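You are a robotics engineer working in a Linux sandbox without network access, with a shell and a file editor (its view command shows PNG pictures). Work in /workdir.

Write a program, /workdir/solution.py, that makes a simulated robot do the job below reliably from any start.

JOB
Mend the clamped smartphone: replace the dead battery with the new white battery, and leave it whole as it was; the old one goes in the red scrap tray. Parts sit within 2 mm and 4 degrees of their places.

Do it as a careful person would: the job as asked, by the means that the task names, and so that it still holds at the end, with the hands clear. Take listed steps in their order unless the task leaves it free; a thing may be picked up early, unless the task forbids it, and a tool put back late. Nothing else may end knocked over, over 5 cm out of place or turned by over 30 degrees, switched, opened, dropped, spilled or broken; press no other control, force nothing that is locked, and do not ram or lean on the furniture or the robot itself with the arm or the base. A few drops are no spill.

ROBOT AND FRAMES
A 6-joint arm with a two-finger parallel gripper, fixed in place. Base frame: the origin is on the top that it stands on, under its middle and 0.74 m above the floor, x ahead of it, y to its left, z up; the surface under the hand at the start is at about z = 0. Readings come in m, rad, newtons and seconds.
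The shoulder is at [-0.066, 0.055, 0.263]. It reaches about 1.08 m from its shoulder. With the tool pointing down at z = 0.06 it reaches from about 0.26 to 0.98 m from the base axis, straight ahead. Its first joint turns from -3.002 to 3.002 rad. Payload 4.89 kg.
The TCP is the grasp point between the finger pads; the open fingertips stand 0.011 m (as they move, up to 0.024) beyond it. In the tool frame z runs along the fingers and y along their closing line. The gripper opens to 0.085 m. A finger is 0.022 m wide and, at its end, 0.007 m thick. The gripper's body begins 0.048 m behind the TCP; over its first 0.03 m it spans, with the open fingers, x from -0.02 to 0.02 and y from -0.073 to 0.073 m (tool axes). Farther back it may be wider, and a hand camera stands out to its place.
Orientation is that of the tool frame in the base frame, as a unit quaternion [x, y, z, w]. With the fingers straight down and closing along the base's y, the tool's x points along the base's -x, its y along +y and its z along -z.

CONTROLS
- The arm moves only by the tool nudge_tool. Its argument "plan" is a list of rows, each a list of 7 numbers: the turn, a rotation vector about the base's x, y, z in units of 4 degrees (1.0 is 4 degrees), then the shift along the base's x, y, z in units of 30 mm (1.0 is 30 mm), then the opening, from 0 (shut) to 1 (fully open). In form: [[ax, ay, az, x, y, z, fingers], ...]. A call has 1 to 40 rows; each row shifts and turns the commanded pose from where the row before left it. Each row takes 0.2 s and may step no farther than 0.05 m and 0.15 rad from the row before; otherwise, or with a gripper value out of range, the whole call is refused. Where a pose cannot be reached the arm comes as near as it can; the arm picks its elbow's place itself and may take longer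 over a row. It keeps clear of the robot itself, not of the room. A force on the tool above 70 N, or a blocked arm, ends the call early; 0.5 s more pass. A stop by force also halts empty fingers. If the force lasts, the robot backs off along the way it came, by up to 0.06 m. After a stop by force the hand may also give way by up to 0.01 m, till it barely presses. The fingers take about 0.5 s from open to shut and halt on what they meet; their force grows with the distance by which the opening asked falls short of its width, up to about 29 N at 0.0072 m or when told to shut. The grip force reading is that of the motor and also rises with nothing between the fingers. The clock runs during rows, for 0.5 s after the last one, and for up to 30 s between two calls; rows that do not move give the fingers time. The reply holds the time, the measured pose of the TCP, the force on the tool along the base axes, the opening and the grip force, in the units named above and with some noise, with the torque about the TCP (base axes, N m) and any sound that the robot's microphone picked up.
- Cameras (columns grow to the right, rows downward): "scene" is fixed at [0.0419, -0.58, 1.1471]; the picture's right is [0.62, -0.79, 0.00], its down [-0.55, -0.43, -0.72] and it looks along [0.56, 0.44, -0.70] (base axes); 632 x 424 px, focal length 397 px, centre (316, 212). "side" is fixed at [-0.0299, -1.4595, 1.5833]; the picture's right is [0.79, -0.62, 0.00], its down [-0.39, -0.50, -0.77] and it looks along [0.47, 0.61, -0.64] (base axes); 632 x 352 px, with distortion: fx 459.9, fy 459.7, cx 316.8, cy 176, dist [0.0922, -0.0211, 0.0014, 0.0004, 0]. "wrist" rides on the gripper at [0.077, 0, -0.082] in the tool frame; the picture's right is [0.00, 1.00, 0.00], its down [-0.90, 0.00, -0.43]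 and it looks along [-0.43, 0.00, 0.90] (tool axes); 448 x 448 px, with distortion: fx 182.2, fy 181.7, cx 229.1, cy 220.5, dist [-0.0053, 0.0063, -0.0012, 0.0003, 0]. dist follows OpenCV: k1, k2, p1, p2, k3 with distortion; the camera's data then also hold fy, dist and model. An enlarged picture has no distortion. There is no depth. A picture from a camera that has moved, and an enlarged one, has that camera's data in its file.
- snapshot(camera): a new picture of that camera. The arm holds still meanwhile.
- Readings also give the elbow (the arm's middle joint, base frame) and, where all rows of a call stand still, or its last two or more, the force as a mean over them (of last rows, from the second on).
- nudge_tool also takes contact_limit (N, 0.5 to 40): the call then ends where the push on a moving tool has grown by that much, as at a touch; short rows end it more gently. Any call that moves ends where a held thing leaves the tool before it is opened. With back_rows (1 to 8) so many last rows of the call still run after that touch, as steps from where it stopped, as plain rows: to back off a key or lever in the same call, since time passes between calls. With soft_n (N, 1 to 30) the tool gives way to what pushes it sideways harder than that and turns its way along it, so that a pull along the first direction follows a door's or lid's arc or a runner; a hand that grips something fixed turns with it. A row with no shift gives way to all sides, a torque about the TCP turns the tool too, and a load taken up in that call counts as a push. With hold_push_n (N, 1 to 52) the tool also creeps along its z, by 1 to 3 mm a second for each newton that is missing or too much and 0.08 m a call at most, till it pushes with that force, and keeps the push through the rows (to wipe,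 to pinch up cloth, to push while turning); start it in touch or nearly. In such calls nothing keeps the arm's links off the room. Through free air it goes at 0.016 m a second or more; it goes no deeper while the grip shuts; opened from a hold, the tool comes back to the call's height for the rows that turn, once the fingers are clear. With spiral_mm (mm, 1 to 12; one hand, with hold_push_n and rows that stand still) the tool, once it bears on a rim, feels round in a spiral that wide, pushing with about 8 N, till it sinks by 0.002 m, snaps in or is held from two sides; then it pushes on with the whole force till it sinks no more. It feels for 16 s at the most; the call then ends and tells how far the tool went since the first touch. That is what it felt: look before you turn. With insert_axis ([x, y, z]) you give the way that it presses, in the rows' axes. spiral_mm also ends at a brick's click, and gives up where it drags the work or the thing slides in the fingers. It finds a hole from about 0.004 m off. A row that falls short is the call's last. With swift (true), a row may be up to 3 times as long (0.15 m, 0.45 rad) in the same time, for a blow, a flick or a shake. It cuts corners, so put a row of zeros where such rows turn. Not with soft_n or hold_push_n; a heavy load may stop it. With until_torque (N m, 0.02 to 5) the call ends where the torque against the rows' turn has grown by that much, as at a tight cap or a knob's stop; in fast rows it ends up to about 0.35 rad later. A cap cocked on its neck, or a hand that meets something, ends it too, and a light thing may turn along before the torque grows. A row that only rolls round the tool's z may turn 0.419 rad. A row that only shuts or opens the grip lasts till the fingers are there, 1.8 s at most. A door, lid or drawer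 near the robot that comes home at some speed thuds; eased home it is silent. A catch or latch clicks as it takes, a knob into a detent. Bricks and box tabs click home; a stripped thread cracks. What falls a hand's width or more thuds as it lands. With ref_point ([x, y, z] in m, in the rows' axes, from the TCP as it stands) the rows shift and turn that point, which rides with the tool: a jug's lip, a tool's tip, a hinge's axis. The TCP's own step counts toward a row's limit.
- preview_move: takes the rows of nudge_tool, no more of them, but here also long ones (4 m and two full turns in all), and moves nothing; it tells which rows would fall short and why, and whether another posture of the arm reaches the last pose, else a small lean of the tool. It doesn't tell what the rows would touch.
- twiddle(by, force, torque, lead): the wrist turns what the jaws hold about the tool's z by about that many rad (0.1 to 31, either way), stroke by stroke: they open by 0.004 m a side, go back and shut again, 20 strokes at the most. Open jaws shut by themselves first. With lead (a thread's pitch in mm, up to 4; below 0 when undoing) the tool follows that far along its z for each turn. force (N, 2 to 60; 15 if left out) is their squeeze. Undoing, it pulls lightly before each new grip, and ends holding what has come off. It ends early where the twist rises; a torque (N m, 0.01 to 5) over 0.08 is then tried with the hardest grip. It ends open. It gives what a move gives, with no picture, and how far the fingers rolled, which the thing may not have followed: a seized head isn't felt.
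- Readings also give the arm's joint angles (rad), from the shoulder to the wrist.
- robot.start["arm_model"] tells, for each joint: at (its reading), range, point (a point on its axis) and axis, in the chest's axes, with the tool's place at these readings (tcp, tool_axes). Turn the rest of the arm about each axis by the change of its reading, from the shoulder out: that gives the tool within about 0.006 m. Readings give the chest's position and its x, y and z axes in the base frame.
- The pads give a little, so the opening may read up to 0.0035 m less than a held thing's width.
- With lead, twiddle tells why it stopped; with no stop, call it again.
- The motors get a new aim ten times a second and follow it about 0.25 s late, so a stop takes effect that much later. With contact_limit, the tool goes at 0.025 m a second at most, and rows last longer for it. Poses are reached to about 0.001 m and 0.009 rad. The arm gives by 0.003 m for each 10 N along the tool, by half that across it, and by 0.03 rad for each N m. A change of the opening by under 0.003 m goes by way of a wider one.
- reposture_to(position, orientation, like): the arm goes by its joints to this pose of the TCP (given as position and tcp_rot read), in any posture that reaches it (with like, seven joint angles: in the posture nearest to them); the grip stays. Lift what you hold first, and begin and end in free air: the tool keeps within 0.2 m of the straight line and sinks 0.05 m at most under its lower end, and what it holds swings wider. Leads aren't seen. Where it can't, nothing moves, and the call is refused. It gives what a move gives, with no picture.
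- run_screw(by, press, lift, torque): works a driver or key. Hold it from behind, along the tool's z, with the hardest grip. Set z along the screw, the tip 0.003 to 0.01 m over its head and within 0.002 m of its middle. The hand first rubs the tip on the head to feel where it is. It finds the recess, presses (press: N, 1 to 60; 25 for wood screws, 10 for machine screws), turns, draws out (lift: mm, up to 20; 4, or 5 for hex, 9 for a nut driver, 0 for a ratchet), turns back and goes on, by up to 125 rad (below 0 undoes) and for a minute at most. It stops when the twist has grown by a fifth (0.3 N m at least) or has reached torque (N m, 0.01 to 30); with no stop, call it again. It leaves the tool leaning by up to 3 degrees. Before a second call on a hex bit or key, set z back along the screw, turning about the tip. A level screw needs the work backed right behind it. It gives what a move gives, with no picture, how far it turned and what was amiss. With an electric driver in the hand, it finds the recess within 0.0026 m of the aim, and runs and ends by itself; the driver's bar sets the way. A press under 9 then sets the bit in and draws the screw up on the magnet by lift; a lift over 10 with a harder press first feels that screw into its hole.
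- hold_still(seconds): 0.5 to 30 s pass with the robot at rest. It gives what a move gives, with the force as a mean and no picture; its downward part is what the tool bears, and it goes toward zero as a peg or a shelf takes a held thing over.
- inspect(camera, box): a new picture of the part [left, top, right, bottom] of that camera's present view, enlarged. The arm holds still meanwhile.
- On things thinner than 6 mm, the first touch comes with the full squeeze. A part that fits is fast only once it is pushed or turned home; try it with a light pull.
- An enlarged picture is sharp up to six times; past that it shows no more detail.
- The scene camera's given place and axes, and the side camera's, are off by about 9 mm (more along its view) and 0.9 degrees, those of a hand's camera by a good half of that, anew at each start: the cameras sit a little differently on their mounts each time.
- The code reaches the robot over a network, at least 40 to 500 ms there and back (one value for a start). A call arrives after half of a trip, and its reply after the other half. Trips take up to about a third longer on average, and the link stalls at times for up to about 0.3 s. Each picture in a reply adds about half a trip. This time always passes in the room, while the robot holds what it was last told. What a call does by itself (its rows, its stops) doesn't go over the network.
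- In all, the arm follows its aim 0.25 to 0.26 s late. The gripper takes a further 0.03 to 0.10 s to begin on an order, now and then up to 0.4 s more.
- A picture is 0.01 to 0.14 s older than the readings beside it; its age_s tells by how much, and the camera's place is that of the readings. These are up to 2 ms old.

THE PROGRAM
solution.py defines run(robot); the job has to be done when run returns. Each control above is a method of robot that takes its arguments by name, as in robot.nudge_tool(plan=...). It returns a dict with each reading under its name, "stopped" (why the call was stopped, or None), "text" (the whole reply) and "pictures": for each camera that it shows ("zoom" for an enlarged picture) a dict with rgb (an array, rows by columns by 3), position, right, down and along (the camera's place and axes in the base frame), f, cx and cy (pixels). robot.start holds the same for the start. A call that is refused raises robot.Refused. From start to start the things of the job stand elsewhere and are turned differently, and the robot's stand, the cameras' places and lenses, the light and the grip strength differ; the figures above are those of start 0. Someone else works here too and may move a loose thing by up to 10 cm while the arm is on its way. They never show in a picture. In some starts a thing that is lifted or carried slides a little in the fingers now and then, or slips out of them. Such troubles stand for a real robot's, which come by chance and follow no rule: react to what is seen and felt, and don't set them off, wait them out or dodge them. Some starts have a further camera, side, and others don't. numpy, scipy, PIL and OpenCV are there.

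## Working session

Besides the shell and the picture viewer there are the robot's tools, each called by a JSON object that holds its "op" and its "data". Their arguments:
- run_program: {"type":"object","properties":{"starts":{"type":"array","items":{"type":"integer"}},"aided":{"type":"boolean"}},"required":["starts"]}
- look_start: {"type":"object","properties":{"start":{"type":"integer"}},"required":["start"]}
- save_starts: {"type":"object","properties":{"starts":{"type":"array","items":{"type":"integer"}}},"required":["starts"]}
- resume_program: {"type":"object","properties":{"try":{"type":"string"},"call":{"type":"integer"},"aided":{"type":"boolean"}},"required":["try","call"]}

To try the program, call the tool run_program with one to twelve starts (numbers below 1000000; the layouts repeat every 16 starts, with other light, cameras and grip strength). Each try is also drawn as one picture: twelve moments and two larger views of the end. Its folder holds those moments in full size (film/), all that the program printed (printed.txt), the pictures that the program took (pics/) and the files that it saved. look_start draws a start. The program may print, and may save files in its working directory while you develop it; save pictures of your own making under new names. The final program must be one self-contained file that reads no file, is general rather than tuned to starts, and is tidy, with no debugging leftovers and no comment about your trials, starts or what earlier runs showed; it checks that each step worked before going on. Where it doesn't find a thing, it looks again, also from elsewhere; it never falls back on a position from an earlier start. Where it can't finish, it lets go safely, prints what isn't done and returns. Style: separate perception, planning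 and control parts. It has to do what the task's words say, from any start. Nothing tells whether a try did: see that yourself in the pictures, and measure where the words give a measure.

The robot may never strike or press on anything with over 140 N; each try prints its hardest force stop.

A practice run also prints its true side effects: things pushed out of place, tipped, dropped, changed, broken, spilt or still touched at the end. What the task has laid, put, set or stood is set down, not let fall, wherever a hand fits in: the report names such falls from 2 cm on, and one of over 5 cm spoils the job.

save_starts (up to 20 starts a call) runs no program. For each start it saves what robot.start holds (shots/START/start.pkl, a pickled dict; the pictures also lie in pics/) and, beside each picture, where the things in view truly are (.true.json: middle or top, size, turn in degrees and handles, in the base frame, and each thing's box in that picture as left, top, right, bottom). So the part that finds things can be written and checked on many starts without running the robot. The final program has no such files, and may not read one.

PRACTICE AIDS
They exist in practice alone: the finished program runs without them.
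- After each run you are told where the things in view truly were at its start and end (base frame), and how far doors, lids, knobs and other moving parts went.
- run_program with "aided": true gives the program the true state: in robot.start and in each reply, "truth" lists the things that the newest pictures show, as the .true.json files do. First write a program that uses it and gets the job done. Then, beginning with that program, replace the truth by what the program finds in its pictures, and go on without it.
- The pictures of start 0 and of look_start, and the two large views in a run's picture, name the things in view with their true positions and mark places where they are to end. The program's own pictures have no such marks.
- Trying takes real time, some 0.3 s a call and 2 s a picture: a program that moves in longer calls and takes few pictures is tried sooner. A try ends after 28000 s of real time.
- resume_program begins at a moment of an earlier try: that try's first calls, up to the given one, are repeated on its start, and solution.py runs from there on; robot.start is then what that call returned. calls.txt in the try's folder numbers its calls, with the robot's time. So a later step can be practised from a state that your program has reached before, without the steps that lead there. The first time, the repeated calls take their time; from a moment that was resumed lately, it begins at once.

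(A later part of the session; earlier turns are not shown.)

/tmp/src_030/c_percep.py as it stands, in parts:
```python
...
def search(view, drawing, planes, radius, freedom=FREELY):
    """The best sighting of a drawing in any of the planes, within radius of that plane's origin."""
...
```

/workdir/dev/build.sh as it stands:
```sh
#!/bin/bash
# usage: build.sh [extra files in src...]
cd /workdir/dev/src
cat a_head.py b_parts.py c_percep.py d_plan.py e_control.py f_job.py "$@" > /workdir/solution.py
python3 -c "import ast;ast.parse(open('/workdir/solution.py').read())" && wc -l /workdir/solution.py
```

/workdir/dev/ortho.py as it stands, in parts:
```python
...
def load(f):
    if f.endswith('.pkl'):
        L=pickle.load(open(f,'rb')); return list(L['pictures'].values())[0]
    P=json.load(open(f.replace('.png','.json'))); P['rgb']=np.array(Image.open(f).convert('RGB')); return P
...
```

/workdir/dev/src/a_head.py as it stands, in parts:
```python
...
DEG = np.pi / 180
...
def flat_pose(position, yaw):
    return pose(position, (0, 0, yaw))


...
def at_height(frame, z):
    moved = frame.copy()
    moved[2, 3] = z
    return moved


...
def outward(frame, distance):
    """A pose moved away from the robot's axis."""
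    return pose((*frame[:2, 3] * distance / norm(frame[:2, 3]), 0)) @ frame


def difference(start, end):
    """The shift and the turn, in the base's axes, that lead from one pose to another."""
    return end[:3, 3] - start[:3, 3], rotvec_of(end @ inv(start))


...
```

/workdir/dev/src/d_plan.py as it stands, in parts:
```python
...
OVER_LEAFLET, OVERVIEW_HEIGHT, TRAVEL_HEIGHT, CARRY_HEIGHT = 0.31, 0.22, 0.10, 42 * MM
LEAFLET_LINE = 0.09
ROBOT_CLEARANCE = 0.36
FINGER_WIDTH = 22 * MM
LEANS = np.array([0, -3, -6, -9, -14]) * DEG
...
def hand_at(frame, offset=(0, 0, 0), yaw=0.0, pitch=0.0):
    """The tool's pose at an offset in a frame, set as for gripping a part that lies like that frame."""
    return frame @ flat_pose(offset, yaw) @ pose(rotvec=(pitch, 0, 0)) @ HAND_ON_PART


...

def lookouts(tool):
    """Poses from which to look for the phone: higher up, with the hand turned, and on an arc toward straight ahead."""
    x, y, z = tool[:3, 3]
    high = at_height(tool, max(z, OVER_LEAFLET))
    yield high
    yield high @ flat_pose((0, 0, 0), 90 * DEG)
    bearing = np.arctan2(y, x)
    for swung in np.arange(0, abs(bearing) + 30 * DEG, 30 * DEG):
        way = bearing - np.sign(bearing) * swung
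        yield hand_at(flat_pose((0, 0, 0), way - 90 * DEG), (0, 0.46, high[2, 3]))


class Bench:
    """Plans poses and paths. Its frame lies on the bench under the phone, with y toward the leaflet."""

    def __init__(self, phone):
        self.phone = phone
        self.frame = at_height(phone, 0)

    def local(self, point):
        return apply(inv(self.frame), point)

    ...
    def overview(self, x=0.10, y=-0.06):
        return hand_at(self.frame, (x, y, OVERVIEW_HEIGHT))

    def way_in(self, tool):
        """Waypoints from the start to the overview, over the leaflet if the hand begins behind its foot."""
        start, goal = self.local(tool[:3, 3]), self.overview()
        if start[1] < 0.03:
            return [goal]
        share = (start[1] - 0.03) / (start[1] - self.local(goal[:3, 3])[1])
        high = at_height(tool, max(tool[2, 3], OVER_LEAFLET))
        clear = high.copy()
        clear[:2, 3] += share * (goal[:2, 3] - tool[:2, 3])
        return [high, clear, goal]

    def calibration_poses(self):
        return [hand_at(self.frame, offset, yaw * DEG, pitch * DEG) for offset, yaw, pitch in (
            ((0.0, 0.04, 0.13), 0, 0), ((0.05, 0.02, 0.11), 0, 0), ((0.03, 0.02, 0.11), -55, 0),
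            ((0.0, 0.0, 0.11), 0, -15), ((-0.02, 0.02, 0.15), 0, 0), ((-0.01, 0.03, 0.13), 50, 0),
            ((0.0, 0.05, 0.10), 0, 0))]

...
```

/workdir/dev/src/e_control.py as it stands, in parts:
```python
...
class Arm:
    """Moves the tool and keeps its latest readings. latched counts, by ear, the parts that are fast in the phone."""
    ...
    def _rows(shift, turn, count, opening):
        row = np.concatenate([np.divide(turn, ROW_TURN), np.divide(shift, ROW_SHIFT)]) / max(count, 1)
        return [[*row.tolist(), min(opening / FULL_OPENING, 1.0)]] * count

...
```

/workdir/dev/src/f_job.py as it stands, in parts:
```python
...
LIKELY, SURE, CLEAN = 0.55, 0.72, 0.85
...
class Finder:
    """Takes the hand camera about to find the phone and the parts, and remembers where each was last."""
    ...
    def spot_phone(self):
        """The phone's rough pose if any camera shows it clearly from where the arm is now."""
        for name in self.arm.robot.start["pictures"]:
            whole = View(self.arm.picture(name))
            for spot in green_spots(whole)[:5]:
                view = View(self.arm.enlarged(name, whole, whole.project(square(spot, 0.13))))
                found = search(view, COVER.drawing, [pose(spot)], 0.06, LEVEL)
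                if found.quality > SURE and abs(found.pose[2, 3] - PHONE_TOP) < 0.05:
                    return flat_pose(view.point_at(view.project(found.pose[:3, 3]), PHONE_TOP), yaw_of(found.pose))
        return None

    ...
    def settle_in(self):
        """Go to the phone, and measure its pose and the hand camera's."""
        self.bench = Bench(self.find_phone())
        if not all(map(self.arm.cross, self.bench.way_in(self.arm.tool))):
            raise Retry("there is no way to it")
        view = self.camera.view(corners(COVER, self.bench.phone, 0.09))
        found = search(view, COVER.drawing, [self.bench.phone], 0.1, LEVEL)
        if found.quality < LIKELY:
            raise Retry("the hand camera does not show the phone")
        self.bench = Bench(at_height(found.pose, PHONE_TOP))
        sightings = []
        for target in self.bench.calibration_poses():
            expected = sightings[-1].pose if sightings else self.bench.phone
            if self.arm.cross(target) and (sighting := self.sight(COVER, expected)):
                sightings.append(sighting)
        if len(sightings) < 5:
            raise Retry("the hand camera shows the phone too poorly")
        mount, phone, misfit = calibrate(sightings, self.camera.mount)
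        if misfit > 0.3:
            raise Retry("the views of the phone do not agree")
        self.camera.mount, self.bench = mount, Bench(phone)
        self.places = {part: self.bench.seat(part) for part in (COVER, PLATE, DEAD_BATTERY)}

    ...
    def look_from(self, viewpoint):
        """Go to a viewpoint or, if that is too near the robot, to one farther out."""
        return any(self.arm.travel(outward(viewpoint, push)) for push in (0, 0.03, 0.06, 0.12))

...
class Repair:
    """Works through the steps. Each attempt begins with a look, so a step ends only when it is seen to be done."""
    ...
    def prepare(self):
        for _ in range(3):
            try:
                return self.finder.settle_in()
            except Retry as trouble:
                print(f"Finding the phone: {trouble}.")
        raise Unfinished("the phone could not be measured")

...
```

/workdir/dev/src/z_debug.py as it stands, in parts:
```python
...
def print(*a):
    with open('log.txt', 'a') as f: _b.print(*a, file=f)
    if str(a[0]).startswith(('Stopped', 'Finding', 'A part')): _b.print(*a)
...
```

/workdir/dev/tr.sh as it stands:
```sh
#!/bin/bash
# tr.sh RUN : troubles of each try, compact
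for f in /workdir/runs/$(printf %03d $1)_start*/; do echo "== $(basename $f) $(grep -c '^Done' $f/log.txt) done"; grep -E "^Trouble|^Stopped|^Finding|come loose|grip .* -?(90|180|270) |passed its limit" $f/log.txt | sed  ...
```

```bash
cd /workdir/runs; ../dev/tr.sh 41; echo; cat 041_start62/log.txt | cut -c1-220 | head -24; cat 041_start62/calls.txt | head -14; echo; head -14 041_start53/log.txt | cut -c1-250; head -24 041_start53/calls.txt; echo; grep -n -E "new battery|snap|pop|Done" 041_start41/log.txt | cut -c1-170
```

```text
== 041_start41 7 done
      1 new battery: it slipped out of the fingers.
      1 back cover: it is no longer where it was.
== 041_start42 7 done
== 041_start43 7 done
      1 camera cover plate: it is no longer where it was.
== 041_start44 7 done
== 041_start45 7 done
      1 dead battery: it slipped out of the fingers.
      1     grip [-3.  0. -4.] -90 misses 0
== 041_start46 7 done
== 041_start53 7 done
      1 Finding the phone: a move was stopped (stopped in row 10: the force on the tool changed by as much as was aske
== 041_start56 7 done
      1 dead battery: it slipped out of the fingers.
      1     grip [-3.  0. -4.] -90 misses 0
      1 dead battery: it slipped out of the fingers.
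== 041_start62 0 done
      3 Finding the phone: there is no way to it.
      1 Stopped: the phone could not be measured. Not done: take off the back cover; take off the camera cover plate; 
== 041_start69 7 done
== 041_start78 7 done
      1 camera cover plate: it slipped out of the fingers.
== 041_start85 7 done

    search v1 back cover n1 r0.06: q 0.87 [ 148.59 -271.59   20.38] yaw -89.61 tilt [0. 0.]
    unreachable ['[100. -60. 220.] yaw 0.00 tilt [0. 0.]']
    unreachable ['[137.74  -2.05 265.15] yaw -0.20 tilt [-', '[100. -60. 220.] yaw 0.00 tilt [0. 0.]']
    unreachable ['[175.64  10.73 265.15] yaw -0.20 tilt [-', '[100. -60. 220.] yaw 0.00 tilt [0. 0.]']
    unreachable ['[232.5   29.9  265.15] yaw -0.20 tilt [-', '[100. -60. 220.] yaw 0.00 tilt [0. 0.]']
Finding the phone: there is no way to it.
    search v2 back cover n1 r0.06: q 0.89 [ 0.88  7.89 18.44] yaw -0.05 tilt [0. 0.]
    unreachable ['[100. -60. 220.] yaw 0.00 tilt [0. 0.]']
    unreachable ['[137.73  -1.99 265.15] yaw -0.17 tilt [-', '[100. -60. 220.] yaw 0.00 tilt [0. 0.]']
    unreachable ['[175.62  10.83 265.15] yaw -0.17 tilt [-', '[100. -60. 220.] yaw 0.00 tilt [0. 0.]']
    unreachable ['[232.46  30.06 265.15] yaw -0.17 tilt [-', '[100. -60. 220.] yaw 0.00 tilt [0. 0.]']
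Finding the phone: there is no way to it.
    search v3 back cover n1 r0.06: q 0.89 [ 0.92  7.75 18.44] yaw 0.01 tilt [0. 0.]
    unreachable ['[100. -60. 220.] yaw 0.00 tilt [0. 0.]']
    unreachable ['[137.39  -2.48 265.2 ] yaw -0.18 tilt [0', '[100. -60. 220.] yaw 0.00 tilt [0. 0.]']
    unreachable ['[175.29  10.3  265.2 ] yaw -0.18 tilt [0', '[100. -60. 220.] yaw 0.00 tilt [0. 0.]']
    unreachable ['[232.14  29.48 265.2 ] yaw -0.18 tilt [0', '[100. -60. 220.] yaw 0.00 tilt [0. 0.]']
Finding the phone: there is no way to it.
Stopped: the phone could not be measured. Not done: take off the back cover; take off the camera cover plate; put the dead battery in the scrap tray; fit the new battery; fit the camera cover plate; fit the back cover; l
  withdraw  t=13.7 call=30 cpu=2
1 0.1 s snapshot
2 0.3 s inspect
3 1.0 s preview_move
4 2.5 s nudge_tool
5 2.6 s preview_move
6 4.8 s nudge_tool
7 5.0 s preview_move
8 5.1 s preview_move
9 5.3 s preview_move
10 5.4 s preview_move
11 5.5 s snapshot
12 5.7 s inspect
13 6.4 s preview_move
14 7.7 s nudge_tool

    search v1 back cover n1 r0.06: q 0.68 [ 175.19 -253.47   65.81] yaw -88.12 tilt [0. 0.]
    search v2 back cover n1 r0.06: q 0.31 [ 462.04 -182.83   37.8 ] yaw 112.62 tilt [0. 0.]
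    search v3 back cover n1 r0.06: q 0.22 [ 442.83 -383.8    30.38] yaw 38.13 tilt [0. 0.]
    search v4 back cover n1 r0.06: q 0.23 [471.46 -57.62  42.27] yaw -65.84 tilt [0. 0.]
    search v5 back cover n1 r0.06: q 0.17 [ 354.6  -446.08   29.82] yaw -162.49 tilt [0. 0.]
    search v6 back cover n1 r0.06: q 0.16 [ 380.64 -353.44   30.62] yaw 10.99 tilt [0. 0.]
    search v7 back cover n1 r0.06: q 0.08 [ 379.08 -140.52   33.39] yaw -161.58 tilt [0. 0.]
    search v8 back cover n1 r0.06: q 0.57 [ 177.07 -264.05   50.73] yaw -90.12 tilt [0. 0.]
    search v9 back cover n1 r0.06: q 0.33 [ 395.77 -309.99   29.99] yaw -122.49 tilt [0. 0.]
    search v10 back cover n1 r0.06: q 0.25 [ 402.27 -392.35   36.91] yaw 167.99 tilt [0. 0.]
    search v11 back cover n1 r0.06: q 0.24 [ 371.41 -159.89   22.48] yaw -119.79 tilt [0. 0.]
    search v12 back cover n1 r0.06: q 0.69 [ 174.58 -254.36   66.41] yaw -88.17 tilt [0. 0.]
    search v13 back cover n1 r0.06: q 0.32 [ 462.82 -183.41   38.67] yaw 112.60 tilt [0. 0.]
    search v14 back cover n1 r0.06: q 0.21 [ 443.85 -382.41   29.16] yaw 38.11 tilt [0. 0.]
1 0.2 s snapshot
2 0.5 s inspect
3 1.3 s inspect
4 2.1 s inspect
5 2.9 s inspect
6 3.5 s snapshot
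7 3.9 s inspect
8 4.6 s inspect
9 5.3 s inspect
10 6.1 s snapshot
11 6.4 s inspect
12 7.2 s inspect
13 7.9 s inspect
14 8.7 s inspect
15 9.5 s preview_move
16 10.8 s nudge_tool
17 11.1 s snapshot
18 11.4 s inspect
19 12.2 s inspect
20 13.0 s inspect
21 13.7 s inspect
22 14.4 s snapshot
23 14.7 s inspect
24 15.5 s inspect

19:      [60.2] [-0.07 -7.38 58.6 ] yaw 0.39 tilt [0. 0.] F [-0.06 -0.09  0.02] T [0.04, -0.02, -0.01] o 0.0309 ['pop']  
21:      [62.0] [ 0.03 -7.38 58.8 ] yaw 0.39 tilt [0. 0.] F [-0.12 -0.11  0.45] T [0.03, 0.01, 0.01] o 0.0309 ['snap']  
23:      [64.2] [ 0.53 -6.98 76.1 ] yaw 0.39 tilt [0. 0.] F [ 0.06  0.09 -0.29] T [0.0, -0.01, -0.02] o 0.0309 ['pop']  
34:Done: take off the back cover.
42:      [108.1] [-19.24  50.8   55.3 ] yaw 0.22 tilt [-0.08 -0.08] F [0.31 0.03 0.47] T [-0.01, 0.01, -0.01] o 0.0148 ['pop']  
55:Done: take off the camera cover plate.
68:      [171.1] [ -0.67 -11.18  62.9 ] yaw 0.22 tilt [-0.32 -0.  ] F [-0.18 -0.03 -0.57] T [-0.02, 0.02, -0.01] o 0.0554 ['pop']  
82:Done: put the dead battery in the scrap tray.
83:  locate new battery t=197.3 call=142 cpu=6
84:    search v30 new battery n4 r0.25: q 0.77 [146.19  19.13  18.03] yaw -32.07 tilt [1.68 1.64]
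85:    sight new battery: v31 q 1.00 [145.83  19.8   18.73] yaw -32.40 tilt [-0.11  0.09] 
86:  pick new battery t=206.2 call=148 cpu=8
89:    sight new battery: v32 q 0.89 [146.09  19.9   18.7 ] yaw -32.36 tilt [ 0.12 -0.05] 
93:    sight new battery: v33 q 0.86 [146.78  19.2   47.03] yaw -32.39 tilt [-0.97  0.58] 
97:Trouble with the new battery: it slipped out of the fingers.
100:  locate new battery t=238.8 call=171 cpu=8
101:    search v34 new battery n3 r0.02: q 0.94 [ 2.4  -9.58 31.61] yaw 0.61 tilt [-4.98 -0.73]
102:    sight new battery: v35 q 0.94 [ 2.4  -9.58 31.61] yaw 0.61 tilt [-4.98 -0.73] 
103:  pick new battery t=242.3 call=175 cpu=9
106:    sight new battery: v36 q 0.91 [ 2.6  -9.28 31.72] yaw 0.66 tilt [-4.8  -0.44] 
110:    sight new battery: v37 q 0.88 [  2.63 -10.12  49.73] yaw 0.64 tilt [-5.28 -0.02] 
113:    sight new battery: v38 q 0.94 [  0.08 -10.39  47.47] yaw -0.28 tilt [ 0.08 -0.34] 
115:    sight new battery: v39 q 0.95 [ -0.35 -11.23  36.98] yaw 0.07 tilt [-0.22  0.1 ] 
119:    sight new battery: v40 q 0.96 [ -0.23 -10.54  31.01] yaw 0.04 tilt [0.04 0.15] 
122:  press new battery t=285.7 call=208 cpu=10
123:    sight new battery: v41 q 0.91 [ -0.11 -10.94  31.08] yaw 0.02 tilt [0.06 0.16] 
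124:      [292.2] [  0.33 -10.88  54.2 ] yaw -0.10 tilt [0.08 0.24] F [-0.5  0.   0.4] T [-0.02, 0.01, -0.01] o 0.0031 ['snap'] stopped in row 16: the force on the tool c
126:  locate new battery t=294.5 call=213 cpu=10
127:    sight new battery: v42 q 0.89 [  0.09 -10.58  29.77] yaw -0.07 tilt [ 0.08 -0.02] 
128:Done: fit the new battery.
145:      [341.9] [-18.43  50.1   55.7 ] yaw -0.34 tilt [-0.57 -0.08] F [ 0.6 -0.1 -1.4] T [-0.01, 0.03, 0.01] o 0.0145 ['snap'] stopped in row 6: the force on the tool c
156:Done: fit the camera cover plate.
193:      [441.3] [-1.37 -7.88 71.1 ] yaw -0.02 tilt [-0.32  0.16] F [-0.1 -0.4  1.5] T [0.0, -0.01, 0.0] o 0.0044 ['snap'] stopped in row 17: the force on the tool chang
197:Done: fit the back cover.
202:Done: leave the dead battery in the scrap tray.
```

{"op": "save_starts", "data": {"starts": [62,53]}}

```text
shots/62: start.pkl, pics/000_scene.true.json, pics/000_wrist.true.json, pics/000_side.true.json
shots/53: start.pkl, pics/000_scene.true.json, pics/000_wrist.true.json, pics/000_side.true.json
```

```bash
cd /workdir/runs; grep -n -v "search v" 041_start53/log.txt | head -14 | cut -c1-250; grep -n "search" 041_start53/log.txt | awk '$7>0.5' | head -12 | cut -c1-130; grep -n -E "nudge|preview" 041_start53/calls.txt | head -12; python3 - <<'E'
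import pickle
for s in (53,62):
    d=pickle.load(open(f'/workdir/shots/{s}/start.pkl','rb')); print(d['text'][:420]); print()
E
python3 - <<'E'
from PIL import Image
ims=[Image.open(f'/workdir/shots/{s}/pics/000_{c}.png').convert('RGB') for s in (53,62) for c in ('scene','wrist')]
W=Image.new('RGB',(632+448,448*2))
for i,im in enumerate(ims): W.paste(im,((i%2)*632,(i//2)*448))
W.save('/tmp/m.png')
E
```

```text
23:      [23.3] [ 524.8 -193.6  316.2] yaw -143.49 tilt [0.05 0.1 ] F [0.7 1.2 0.4] T [-0.04, 0.01, 0.0] o 0.0852  stopped in row 10: the force on the tool changed by as much  
24:Finding the phone: a move was stopped (stopped in row 10: the force on the tool changed by as much as was asked; the commanded pose now lies on the row's line, as far along as the tool got).
31:    sight back cover: v29 q 0.93 [ 0.74  0.75 37.54] yaw 0.36 tilt [-0.09  0.38] 
32:    sight back cover: v30 q 0.95 [ 0.62  0.76 37.57] yaw 0.35 tilt [-0.04  0.45] 
33:    sight back cover: v31 q 0.95 [-0.35 -0.31 37.58] yaw 0.41 tilt [0.23 0.23] 
34:    sight back cover: v32 q 0.94 [ 0.14  2.34 36.93] yaw 0.37 tilt [0.   0.43] 
35:    sight back cover: v33 q 0.95 [ 0.39  0.64 37.35] yaw 0.39 tilt [-0.13  0.38] 
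36:    sight back cover: v34 q 0.92 [ 0.49  2.04 37.65] yaw 0.35 tilt [-0.4   0.36] 
37:    sight back cover: v35 q 0.92 [ 0.64  0.86 37.6 ] yaw 0.33 tilt [-0.06  0.4 ] 
38:  calib 7 mount [ 1.95 -3.3   4.93] [-0.44 -0.18  0.32] phone [ 179.73 -254.12   32.  ] -90.13 misfit 0.09 
39:  locate back cover t=59.6 call=67 cpu=14
40:    sight back cover: v36 q 0.94 [-0.09 -0.14 32.04] yaw -0.03 tilt [-0.12 -0.03] 
41:  pick back cover t=61.8 call=70 cpu=14
42:    grip [ 0.  -8.   3.5] 0 misses 0
1:    search v1 back cover n1 r0.06: q 0.68 [ 175.19 -253.47   65.81] yaw -88.12 tilt [0. 0.]
2:    search v2 back cover n1 r0.06: q 0.31 [ 462.04 -182.83   37.8 ] yaw 112.62 tilt [0. 0.]
3:    search v3 back cover n1 r0.06: q 0.22 [ 442.83 -383.8    30.38] yaw 38.13 tilt [0. 0.]
4:    search v4 back cover n1 r0.06: q 0.23 [471.46 -57.62  42.27] yaw -65.84 tilt [0. 0.]
5:    search v5 back cover n1 r0.06: q 0.17 [ 354.6  -446.08   29.82] yaw -162.49 tilt [0. 0.]
6:    search v6 back cover n1 r0.06: q 0.16 [ 380.64 -353.44   30.62] yaw 10.99 tilt [0. 0.]
7:    search v7 back cover n1 r0.06: q 0.08 [ 379.08 -140.52   33.39] yaw -161.58 tilt [0. 0.]
8:    search v8 back cover n1 r0.06: q 0.57 [ 177.07 -264.05   50.73] yaw -90.12 tilt [0. 0.]
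9:    search v9 back cover n1 r0.06: q 0.33 [ 395.77 -309.99   29.99] yaw -122.49 tilt [0. 0.]
10:    search v10 back cover n1 r0.06: q 0.25 [ 402.27 -392.35   36.91] yaw 167.99 tilt [0. 0.]
11:    search v11 back cover n1 r0.06: q 0.24 [ 371.41 -159.89   22.48] yaw -119.79 tilt [0. 0.]
12:    search v12 back cover n1 r0.06: q 0.69 [ 174.58 -254.36   66.41] yaw -88.17 tilt [0. 0.]
15:15 9.5 s preview_move
16:16 10.8 s nudge_tool
31:31 20.5 s preview_move
32:32 23.3 s nudge_tool
40:40 28.2 s preview_move
41:41 29.7 s nudge_tool
42:42 30.0 s preview_move
43:43 33.3 s nudge_tool
44:44 33.5 s preview_move
45:45 36.5 s nudge_tool
47:47 37.5 s preview_move
48:48 39.8 s nudge_tool
time_s: 0.0
position: [0.5257, -0.1944, 0.3166]
tcp_rot: [0.001, 1.0, 0.0, 0.0]
force: [0.3, 0.6, -0.3]
ft_torque: [0.0, 0.0, 0.0]
opening: 0.0852
finger_force: 0.1
joint angles: [-0.663, 0.038, 0.0, 1.868, 1.906, 1.571, -0.663]
elbow: [0.0777, -0.0025, 0.6881]
chest position: [-0.0, 0.0001, 0.263]
chest axes: [[1.0, -0.0004, 0.0], [0.0004, 1.0, 0.0], [0.0, 0.0, 1.0]]

time_s: 0.0
position: [0.3395, -0.3702, 0.2811]
tcp_rot: [0.0, 1.0, 0.0, 0.0]
force: [0.2, -0.4, 0.1]
ft_torque: [-0.01, -0.06, 0.03]
opening: 0.0853
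finger_force: 0.1
joint angles: [-1.216, -0.028, 0.0, 2.032, 2.004, 1.571, -1.216]
elbow: [0.0617, 0.0132, 0.6884]
chest position: [-0.0, -0.0001, 0.263]
chest axes: [[1.0, 0.0, 0.0], [0.0, 1.0, 0.0], [0.0, 0.0, 1.0]]
```

View /tmp/m.png

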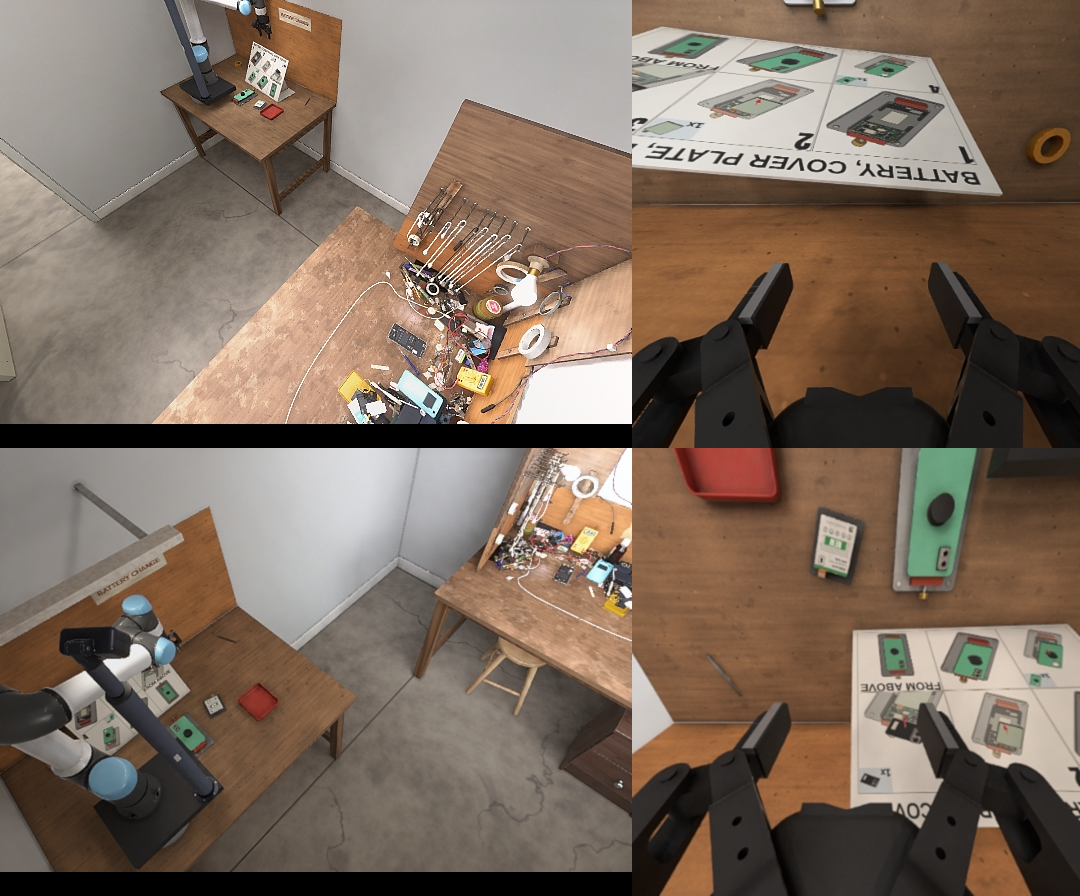

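```bash
cd /workdir/runs; python3 - <<'E'
import glob,re,numpy as np
T=[];F=[]
for f in glob.glob('*/log.txt')+glob.glob('0[12]*/printed.txt'):
    t=open(f).read()
    m=re.search(r'calib \d.*phone \[([^\]]*)\]',t)
    if not m: continue
    ph=np.array(m.group(1).split(),float)
    for q,p in re.findall(r'back cover n1 r0.06: q ([\d.]+) \[([^\]]*)\]',t):
        p=np.array(p.split(),float); d=np.linalg.norm(p[:2]-ph[:2])
        (T if d<70 else F).append((float(q),round(d),round(p[2]),f[:12]))
print(len(T),sorted(T)[:12]); print(len(F),sorted(F)[-8:]); print(sorted(t[1] for t in T)[-12:])
E
cd /workdir/dev/src; cat > x4.py <<'E'


def run(robot):
    arm = Arm(robot)
    bench = Bench(flat_pose((0.1486, -0.2716, 0.032), -90 * DEG))
    for x, y in ((0.1, -0.06), (0.13, -0.06), (0.16, -0.06), (0.22, -0.06), (0.1, -0.03), (0.1, 0), (0.1, -0.1), (0.1, -0.14)):
        rows = arm._rows(*difference(arm.tool, bench.overview(x, y)), 8, 0.085)
        print(x, y, bench.overview(x, y)[:3, 3].round(3), robot.preview_move(plan=rows)["text"][:260])
E
cd ..; ./build.sh x4.py
```

```text
59 [(0.4, 20, 30, '041_start56/'), (0.45, 13, 65, '025_start5/p'), (0.45, 13, 65, '027_start5/p'), (0.57, 10, 50, '041_start53/'), (0.57, 10, 51, '041_start53/'), (0.58, 13, 56, '032_start24/'), (0.61, 33, 3, '036_start30/'), (0.63, 14, 11, '041_start85/'), (0.68, 5, 66, '041_start53/'), (0.68, 5, 66, '041_start53/'), (0.69, 5, 66, '041_start53/'), (0.69, 17, 43, '036_start38/')]
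45 [(0.33, 226, 27, '041_start53/'), (0.34, 289, 36, '041_start53/'), (0.34, 363, 44, '036_start38/'), (0.37, 316, 30, '027_start5/p'), (0.37, 317, 30, '025_start5/p'), (0.38, 230, 33, '036_start38/'), (0.38, 251, 32, '036_start30/'), (0.38, 326, 30, '036_start38/')]
[17, 18, 20, 20, 20, 23, 25, 33, 34, 35, 36, 40]
1221 /workdir/solution.py
```

{"op": "resume_program", "data": {"try": "041_start62", "call": 6}}

```text
start 62: the program ran to its end; ended at 6 s after 8 calls; force stops 0; side effects: none; picture: runs/043_start62/film.png
truly, at the start (base frame, m): white battery middle [0.219, -0.409, 0.017], turned -105.0 degrees; camera cover plate middle [0.228, -0.254, 0.032], turned -90.0 degrees; green back cover middle [0.18, -0.254, 0.036], turned -90.0 degrees; red scrap tray top [0.084, -0.546, 0.003], turned -90.0 degrees; leaflet middle [0.44, -0.169, 0.133], turned -88.0 degrees; battery rest middle [0.213, -0.407, 0.007], turned -105.0 degrees; red scrap tray middle [0.084, -0.546, 0.012], turned -90.0 degrees; steel tweezers middle [0.455, -0.674, 0.002], turned -70.0 degrees
truly, at the end (base frame, m): white battery middle [0.219, -0.409, 0.017], turned -105.0 degrees; camera cover plate middle [0.228, -0.254, 0.032], turned -90.0 degrees; green back cover middle [0.18, -0.254, 0.036], turned -90.0 degrees; red scrap tray top [0.084, -0.546, 0.003], turned -90.0 degrees; battery rest middle [0.213, -0.407, 0.007], turned -105.0 degrees; red scrap tray middle [0.084, -0.546, 0.012], turned -90.0 degrees; leaflet middle [0.44, -0.169, 0.133], turned -88.0 degrees
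0.1 -0.06 [ 0.089 -0.372  0.22 ] would fall short: row 8 (row 8: the arm would meet the robot's body; short by 0.006 m and 0.0 rad; no clear posture reaches the last pose from here; it does with the tool turned by [-0.192, 0.192, 0.0] rad about the base axes)
0.13 -0.06 [ 0.089 -0.402  0.22 ] every row is in reach
0.16 -0.06 [ 0.089 -0.432  0.22 ] every row is in reach
0.22 -0.06 [ 0.089 -0.492  0.22 ] every row is in reach
0.1 -0.03 [ 0.119 -0.372  0.22 ] every row is in reach
0.1 0 [ 0.149 -0.372  0.22 ] every row is in reach
0.1 -0.1 [ 0.049 -0.372  0.22 ] would fall short: row 6, 7, 8 (row 6: the arm would meet the robot's body; short by 0.014 m and 0.0 rad; no clear posture reaches the last pose from here; it does with the tool turned by [-0.192, 0.192, 0.0] rad about the base axes)
0.1 -0.14 [ 0.009 -0.372  0.22 ] would fall short: row 5, 6, 7, 8 (row 5: the arm would meet the robot's body; short by 0.023 m and 0.0 rad; no clear posture reaches the last pose from here; it does with the tool turned by [-0.524, 0.0, 0.0] rad about the base axes)
```

```bash
cd /workdir/dev/src; python3 - <<'E'
p='d_plan.py'; s=open(p).read()
old=s[s.index('def lookouts(tool):'):s.index('class Bench:')]
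new='''def lookouts(tool):
    """Poses from which to look for the phone: higher up, nearer to the robot, and on an arc toward straight ahead."""
    x, y, z = tool[:3, 3]
    high = at_height(tool, max(z, OVER_LEAFLET))
    yield high
    yield outward(high, LOOKOUT_RADIUS - np.hypot(x, y))
    bearing = np.arctan2(y, x)
    for swung in np.arange(0, abs(bearing) + 30 * DEG, 30 * DEG):
        way = bearing - np.sign(bearing) * swung
        yield hand_at(flat_pose((0, 0, 0), way - 90 * DEG), (0, LOOKOUT_RADIUS, high[2, 3]))


'''
s=s.replace(old,new)
s=s.replace('ROBOT_CLEARANCE = 0.36\n','ROBOT_CLEARANCE, LOOKOUT_RADIUS = 0.36, 0.42\n')
old=s[s.index('    def way_in(self, tool):'):s.index('    def calibration_poses')]
new='''    def way_in(self, tool):
        """Waypoints toward the overview that lead over the leaflet, if the hand begins behind its foot."""
        start, goal = self.local(tool[:3, 3]), self.overview()
        if start[1] < 0.03:
            return []
        share = (start[1] - 0.03) / (start[1] - self.local(goal[:3, 3])[1])
        high = at_height(tool, max(tool[2, 3], OVER_LEAFLET))
        clear = high.copy()
        clear[:2, 3] += share * (goal[:2, 3] - tool[:2, 3])
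        return [high, clear]

'''
s=s.replace(old,new)
open(p,'w').write(s)
p='f_job.py'; s=open(p).read()
s=s.replace('''        for name in self.arm.robot.start["pictures"]:
''','''        for name in sorted(self.arm.robot.start["pictures"], key=lambda camera: camera != "wrist"):
''')
s=s.replace("if found.quality > SURE and abs(found.pose","if found.quality > LIKELY and abs(found.pose")
s=s.replace('''        if not all(map(self.arm.cross, self.bench.way_in(self.arm.tool))):
''','''        if not (all(map(self.look_from, self.bench.way_in(self.arm.tool))) and self.look_from(self.bench.overview())):
''')
s=s.replace('''"""The phone's rough pose if any camera shows it clearly from where the arm is now."""''','''"""The phone's rough pose if any camera, the hand's first, shows it from where the arm is now."""''')
open(p,'w').write(s)
E
cat > x4.py <<'E'


_orig = Finder.spot_phone
def _spot(self):
    r = _orig(self)
    print("spot", self.arm.tool[:3, 3].round(3), None if r is None else r[:2, 3].round(3))
    self.n = getattr(self, "n", 0) + 1
    return r if self.n > 4 else None
Finder.spot_phone = _spot
def run(robot):
    robot.start["pictures"] = {"wrist": robot.start["pictures"]["wrist"]}
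    Repair(robot).prepare()
E
cd ..; ./build.sh z_debug.py x4.py
```

```text
1282 /workdir/solution.py
```

{"op": "run_program", "data": {"starts": [62,53,56,41,38], "aided": true}}

```text
start 62: the program ran to its end; ended at 51 s after 46 calls; force stops 0; side effects: none; picture: runs/044_start62/film.png
truly, at the start (base frame, m): white battery middle [0.219, -0.409, 0.017], turned -105.0 degrees; camera cover plate middle [0.228, -0.254, 0.032], turned -90.0 degrees; green back cover middle [0.18, -0.254, 0.036], turned -90.0 degrees; red scrap tray top [0.084, -0.546, 0.003], turned -90.0 degrees; leaflet middle [0.44, -0.169, 0.133], turned -88.0 degrees; battery rest middle [0.213, -0.407, 0.007], turned -105.0 degrees; red scrap tray middle [0.084, -0.546, 0.012], turned -90.0 degrees; steel tweezers middle [0.455, -0.674, 0.002], turned -70.0 degrees
truly, at the end (base frame, m): white battery middle [0.219, -0.409, 0.017], turned -105.0 degrees; camera cover plate middle [0.228, -0.254, 0.032], turned -90.0 degrees; green back cover middle [0.18, -0.254, 0.036], turned -90.0 degrees; red scrap tray top [0.084, -0.546, 0.003], turned -90.0 degrees; battery rest middle [0.213, -0.407, 0.007], turned -105.0 degrees; leaflet middle [0.44, -0.169, 0.133], turned -88.0 degrees; red scrap tray middle [0.084, -0.546, 0.012], turned -90.0 degrees

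start 53: the program crashed; ended at 32 s after 26 calls; force stops 0; side effects: none; picture: runs/044_start53/film.png
truly, at the start (base frame, m): white battery middle [0.198, -0.42, 0.017], turned -75.0 degrees; green back cover middle [0.18, -0.254, 0.036], turned -90.0 degrees; red scrap tray top [0.184, -0.56, 0.003], turned -88.0 degrees; leaflet middle [0.417, -0.296, 0.133], turned -95.0 degrees
truly, at the end (base frame, m): white battery middle [0.198, -0.42, 0.017], turned -75.0 degrees; camera cover plate middle [0.228, -0.254, 0.032], turned -90.0 degrees; green back cover middle [0.18, -0.254, 0.036], turned -90.0 degrees; red scrap tray top [0.184, -0.56, 0.003], turned -88.0 degrees; amber tape roll middle [0.475, 0.166, 0.01], turned -90.0 degrees; leaflet middle [0.417, -0.296, 0.133], turned -95.0 degrees
Traceback (most recent call last):
  File "solution.py", line 1282, in run
    Repair(robot).prepare()
    ~~~~~~~~~~~~~~~~~~~~~^^
  File "solution.py", line 1169, in prepare
    return self.finder.settle_in()
           ~~~~~~~~~~~~~~~~~~~~~^^
  File "solution.py", line 871, in settle_in
    self.bench = Bench(self.find_phone())
                       ~~~~~~~~~~~~~~~^^
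  File "solution.py", line 866, in find_phone
    raise Unfinished("the phone was not found")
<run_path>.Unfinished: the phone was not found

start 56: the program ran to its end; ended at 61 s after 46 calls; force stops 0; side effects: none; picture: runs/044_start56/film.png
truly, at the start (base frame, m): white battery middle [0.278, -0.358, 0.017], turned -64.0 degrees; camera cover plate middle [0.328, -0.204, 0.032], turned -90.0 degrees; green back cover middle [0.28, -0.204, 0.036], turned -90.0 degrees; red scrap tray top [0.239, -0.523, 0.003], turned -79.0 degrees; leaflet middle [0.486, -0.295, 0.133], turned -93.0 degrees; red scrap tray middle [0.239, -0.523, 0.012], turned -79.0 degrees; battery rest middle [0.272, -0.361, 0.007], turned -64.0 degrees; steel tweezers middle [0.555, -0.624, 0.002], turned -70.0 degrees
truly, at the end (base frame, m): white battery middle [0.278, -0.358, 0.017], turned -64.0 degrees; camera cover plate middle [0.328, -0.204, 0.032], turned -90.0 degrees; green back cover middle [0.28, -0.204, 0.036], turned -90.0 degrees; red scrap tray top [0.239, -0.523, 0.003], turned -79.0 degrees; leaflet middle [0.486, -0.295, 0.133], turned -93.0 degrees; battery rest middle [0.272, -0.361, 0.007], turned -64.0 degrees; red scrap tray middle [0.239, -0.523, 0.012], turned -79.0 degrees

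start 41: the program ran to its end; ended at 62 s after 52 calls; force stops 0; side effects: none; picture: runs/044_start41/film.png
truly, at the start (base frame, m): white battery middle [0.403, 0.305, 0.017], turned -32.0 degrees; camera cover plate middle [0.254, 0.328, 0.032], turned 0.0 degrees; green back cover middle [0.254, 0.28, 0.036], turned 0.0 degrees; red scrap tray top [0.591, 0.336, 0.003], turned -26.0 degrees; leaflet middle [0.182, 0.533, 0.133], turned 12.0 degrees; amber tape roll middle [-0.166, 0.575, 0.01], turned 0.0 degrees
truly, at the end (base frame, m): white battery middle [0.403, 0.305, 0.017], turned -32.0 degrees; camera cover plate middle [0.254, 0.328, 0.032], turned 0.0 degrees; green back cover middle [0.254, 0.28, 0.036], turned 0.0 degrees; red scrap tray top [0.591, 0.336, 0.003], turned -26.0 degrees; battery rest middle [0.4, 0.299, 0.007], turned -32.0 degrees; leaflet middle [0.182, 0.533, 0.133], turned 12.0 degrees; red scrap tray middle [0.591, 0.336, 0.012], turned -26.0 degrees
Finding the phone: a move was stopped (out of reach).

start 38: the program ran to its end; ended at 57 s after 42 calls; force stops 0; side effects: none; picture: runs/044_start38/film.png
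truly, at the start (base frame, m): white battery middle [0.45, 0.186, 0.017], turned 0.0 degrees; camera cover plate middle [0.304, 0.228, 0.032], turned 0.0 degrees; green back cover middle [0.304, 0.18, 0.036], turned 0.0 degrees; red scrap tray top [0.632, 0.19, 0.003], turned 12.0 degrees; battery rest middle [0.45, 0.18, 0.007], turned 0.0 degrees; red scrap tray middle [0.632, 0.19, 0.012], turned 12.0 degrees; leaflet middle [0.242, 0.416, 0.133], turned 7.0 degrees
truly, at the end (base frame, m): white battery middle [0.45, 0.186, 0.017], turned 0.0 degrees; camera cover plate middle [0.304, 0.228, 0.032], turned 0.0 degrees; green back cover middle [0.304, 0.18, 0.036], turned 0.0 degrees; red scrap tray top [0.632, 0.19, 0.003], turned 12.0 degrees; battery rest middle [0.45, 0.18, 0.007], turned 0.0 degrees; leaflet middle [0.242, 0.416, 0.133], turned 7.0 degrees; red scrap tray middle [0.632, 0.19, 0.012], turned 12.0 degrees
```

```bash
cd /workdir/runs; for s in 62 53 56 41 38; do echo == $s; grep -E "^spot|calib|SHORT|stopped|unreach" 044_start$s/log.txt | cut -c1-150; done
```

```text
== 62
spot [ 0.34 -0.37  0.28] [ 0.18 -0.26]
spot [ 0.34 -0.37  0.31] [ 0.18 -0.26]
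spot [ 0.28 -0.31  0.31] [ 0.18 -0.26]
spot [ 0.28 -0.31  0.31] [ 0.18 -0.26]
spot [ 0.4  -0.12  0.31] [ 0.18 -0.26]
  calib 7 mount [ 5.44  0.15 -3.74] [-0.29 -0.02 -0.04] phone [ 179.92 -253.9    32.  ] -89.96 misfit 0.08 TRUE [0.18, -0.254, 0.036] -90.0 tilt 0
== 53
spot [ 0.53 -0.19  0.32] None
spot [ 0.53 -0.19  0.32] None
spot [ 0.39 -0.15  0.32] [ 0.17 -0.26]
spot [ 0.39 -0.14  0.32] [ 0.17 -0.26]
spot [0.41 0.07 0.32] None
== 56
spot [ 0.38 -0.48  0.27] [ 0.28 -0.2 ]
spot [ 0.38 -0.48  0.31] [ 0.28 -0.2 ]
spot [ 0.26 -0.33  0.31] [ 0.28 -0.2 ]
spot [ 0.26 -0.33  0.31] [ 0.28 -0.2 ]
spot [ 0.39 -0.16  0.31] [ 0.28 -0.2 ]
  calib 7 mount [-1.96 -0.22 -0.5 ] [-0.24 -0.17 -0.06] phone [ 280.05 -203.87   32.  ] -89.98 misfit 0.085 TRUE [0.28, -0.204, 0.036] -90.0 tilt 0
== 41
spot [0.03 0.55 0.34] [0.27 0.28]
spot [0.03 0.55 0.34] [0.27 0.28]
spot [0.03 0.42 0.34] [0.27 0.28]
spot [0.02 0.42 0.34] [0.25 0.29]
      [23.4] [137.9 380.3 336.2] yaw -20.11 tilt [-0. -0.] F [ 0.9 -0.2 -0.9] T [-0.04, 0.01, 0.02] o 0.085   SHORT
Finding the phone: a move was stopped (out of reach).
spot [0.14 0.38 0.34] [0.26 0.29]
    unreachable ['[-37.58  30.   336.2 ] yaw -19.17 tilt [']
    unreachable ['[-62.48  93.7  336.2 ] yaw -19.17 tilt [', '[-37.58  30.   336.2 ] yaw -19.17 tilt [']
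    unreachable ['[-44.86 129.61 336.2 ] yaw -19.17 tilt [', '[-37.58  30.   336.2 ] yaw -19.17 tilt [']
    unreachable ['[-18.43 183.47 336.2 ] yaw -19.17 tilt [', '[-37.58  30.   336.2 ] yaw -19.17 tilt [']
    unreachable ['[-21.01  55.01 336.2 ] yaw -19.17 tilt [']
  calib 7 mount [  0.48  -5.73 -12.54] [ 0.92  0.41 -0.39] phone [253.94 279.82  32.  ] -0.12 misfit 0.092 TRUE [0.254, 0.28, 0.036] 0.0 tilt 0
== 38
spot [0.45 0.09 0.25] [0.3  0.18]
spot [0.45 0.09 0.31] [0.3  0.18]
spot [0.41 0.08 0.31] [0.3  0.18]
spot [0.41 0.08 0.31] [0.31 0.18]
spot [ 0.4  -0.14  0.31] [0.3  0.18]
  calib 7 mount [ 4.55 -0.61  1.13] [ 0.32 -0.08 -0.27] phone [304.07 180.15  32.  ] 0.09 misfit 0.08 TRUE [0.304, 0.18, 0.036] 0.0 tilt 0
```

```bash
cd /workdir/dev; ./build.sh z_debug.py
```

```text
1270 /workdir/solution.py
```

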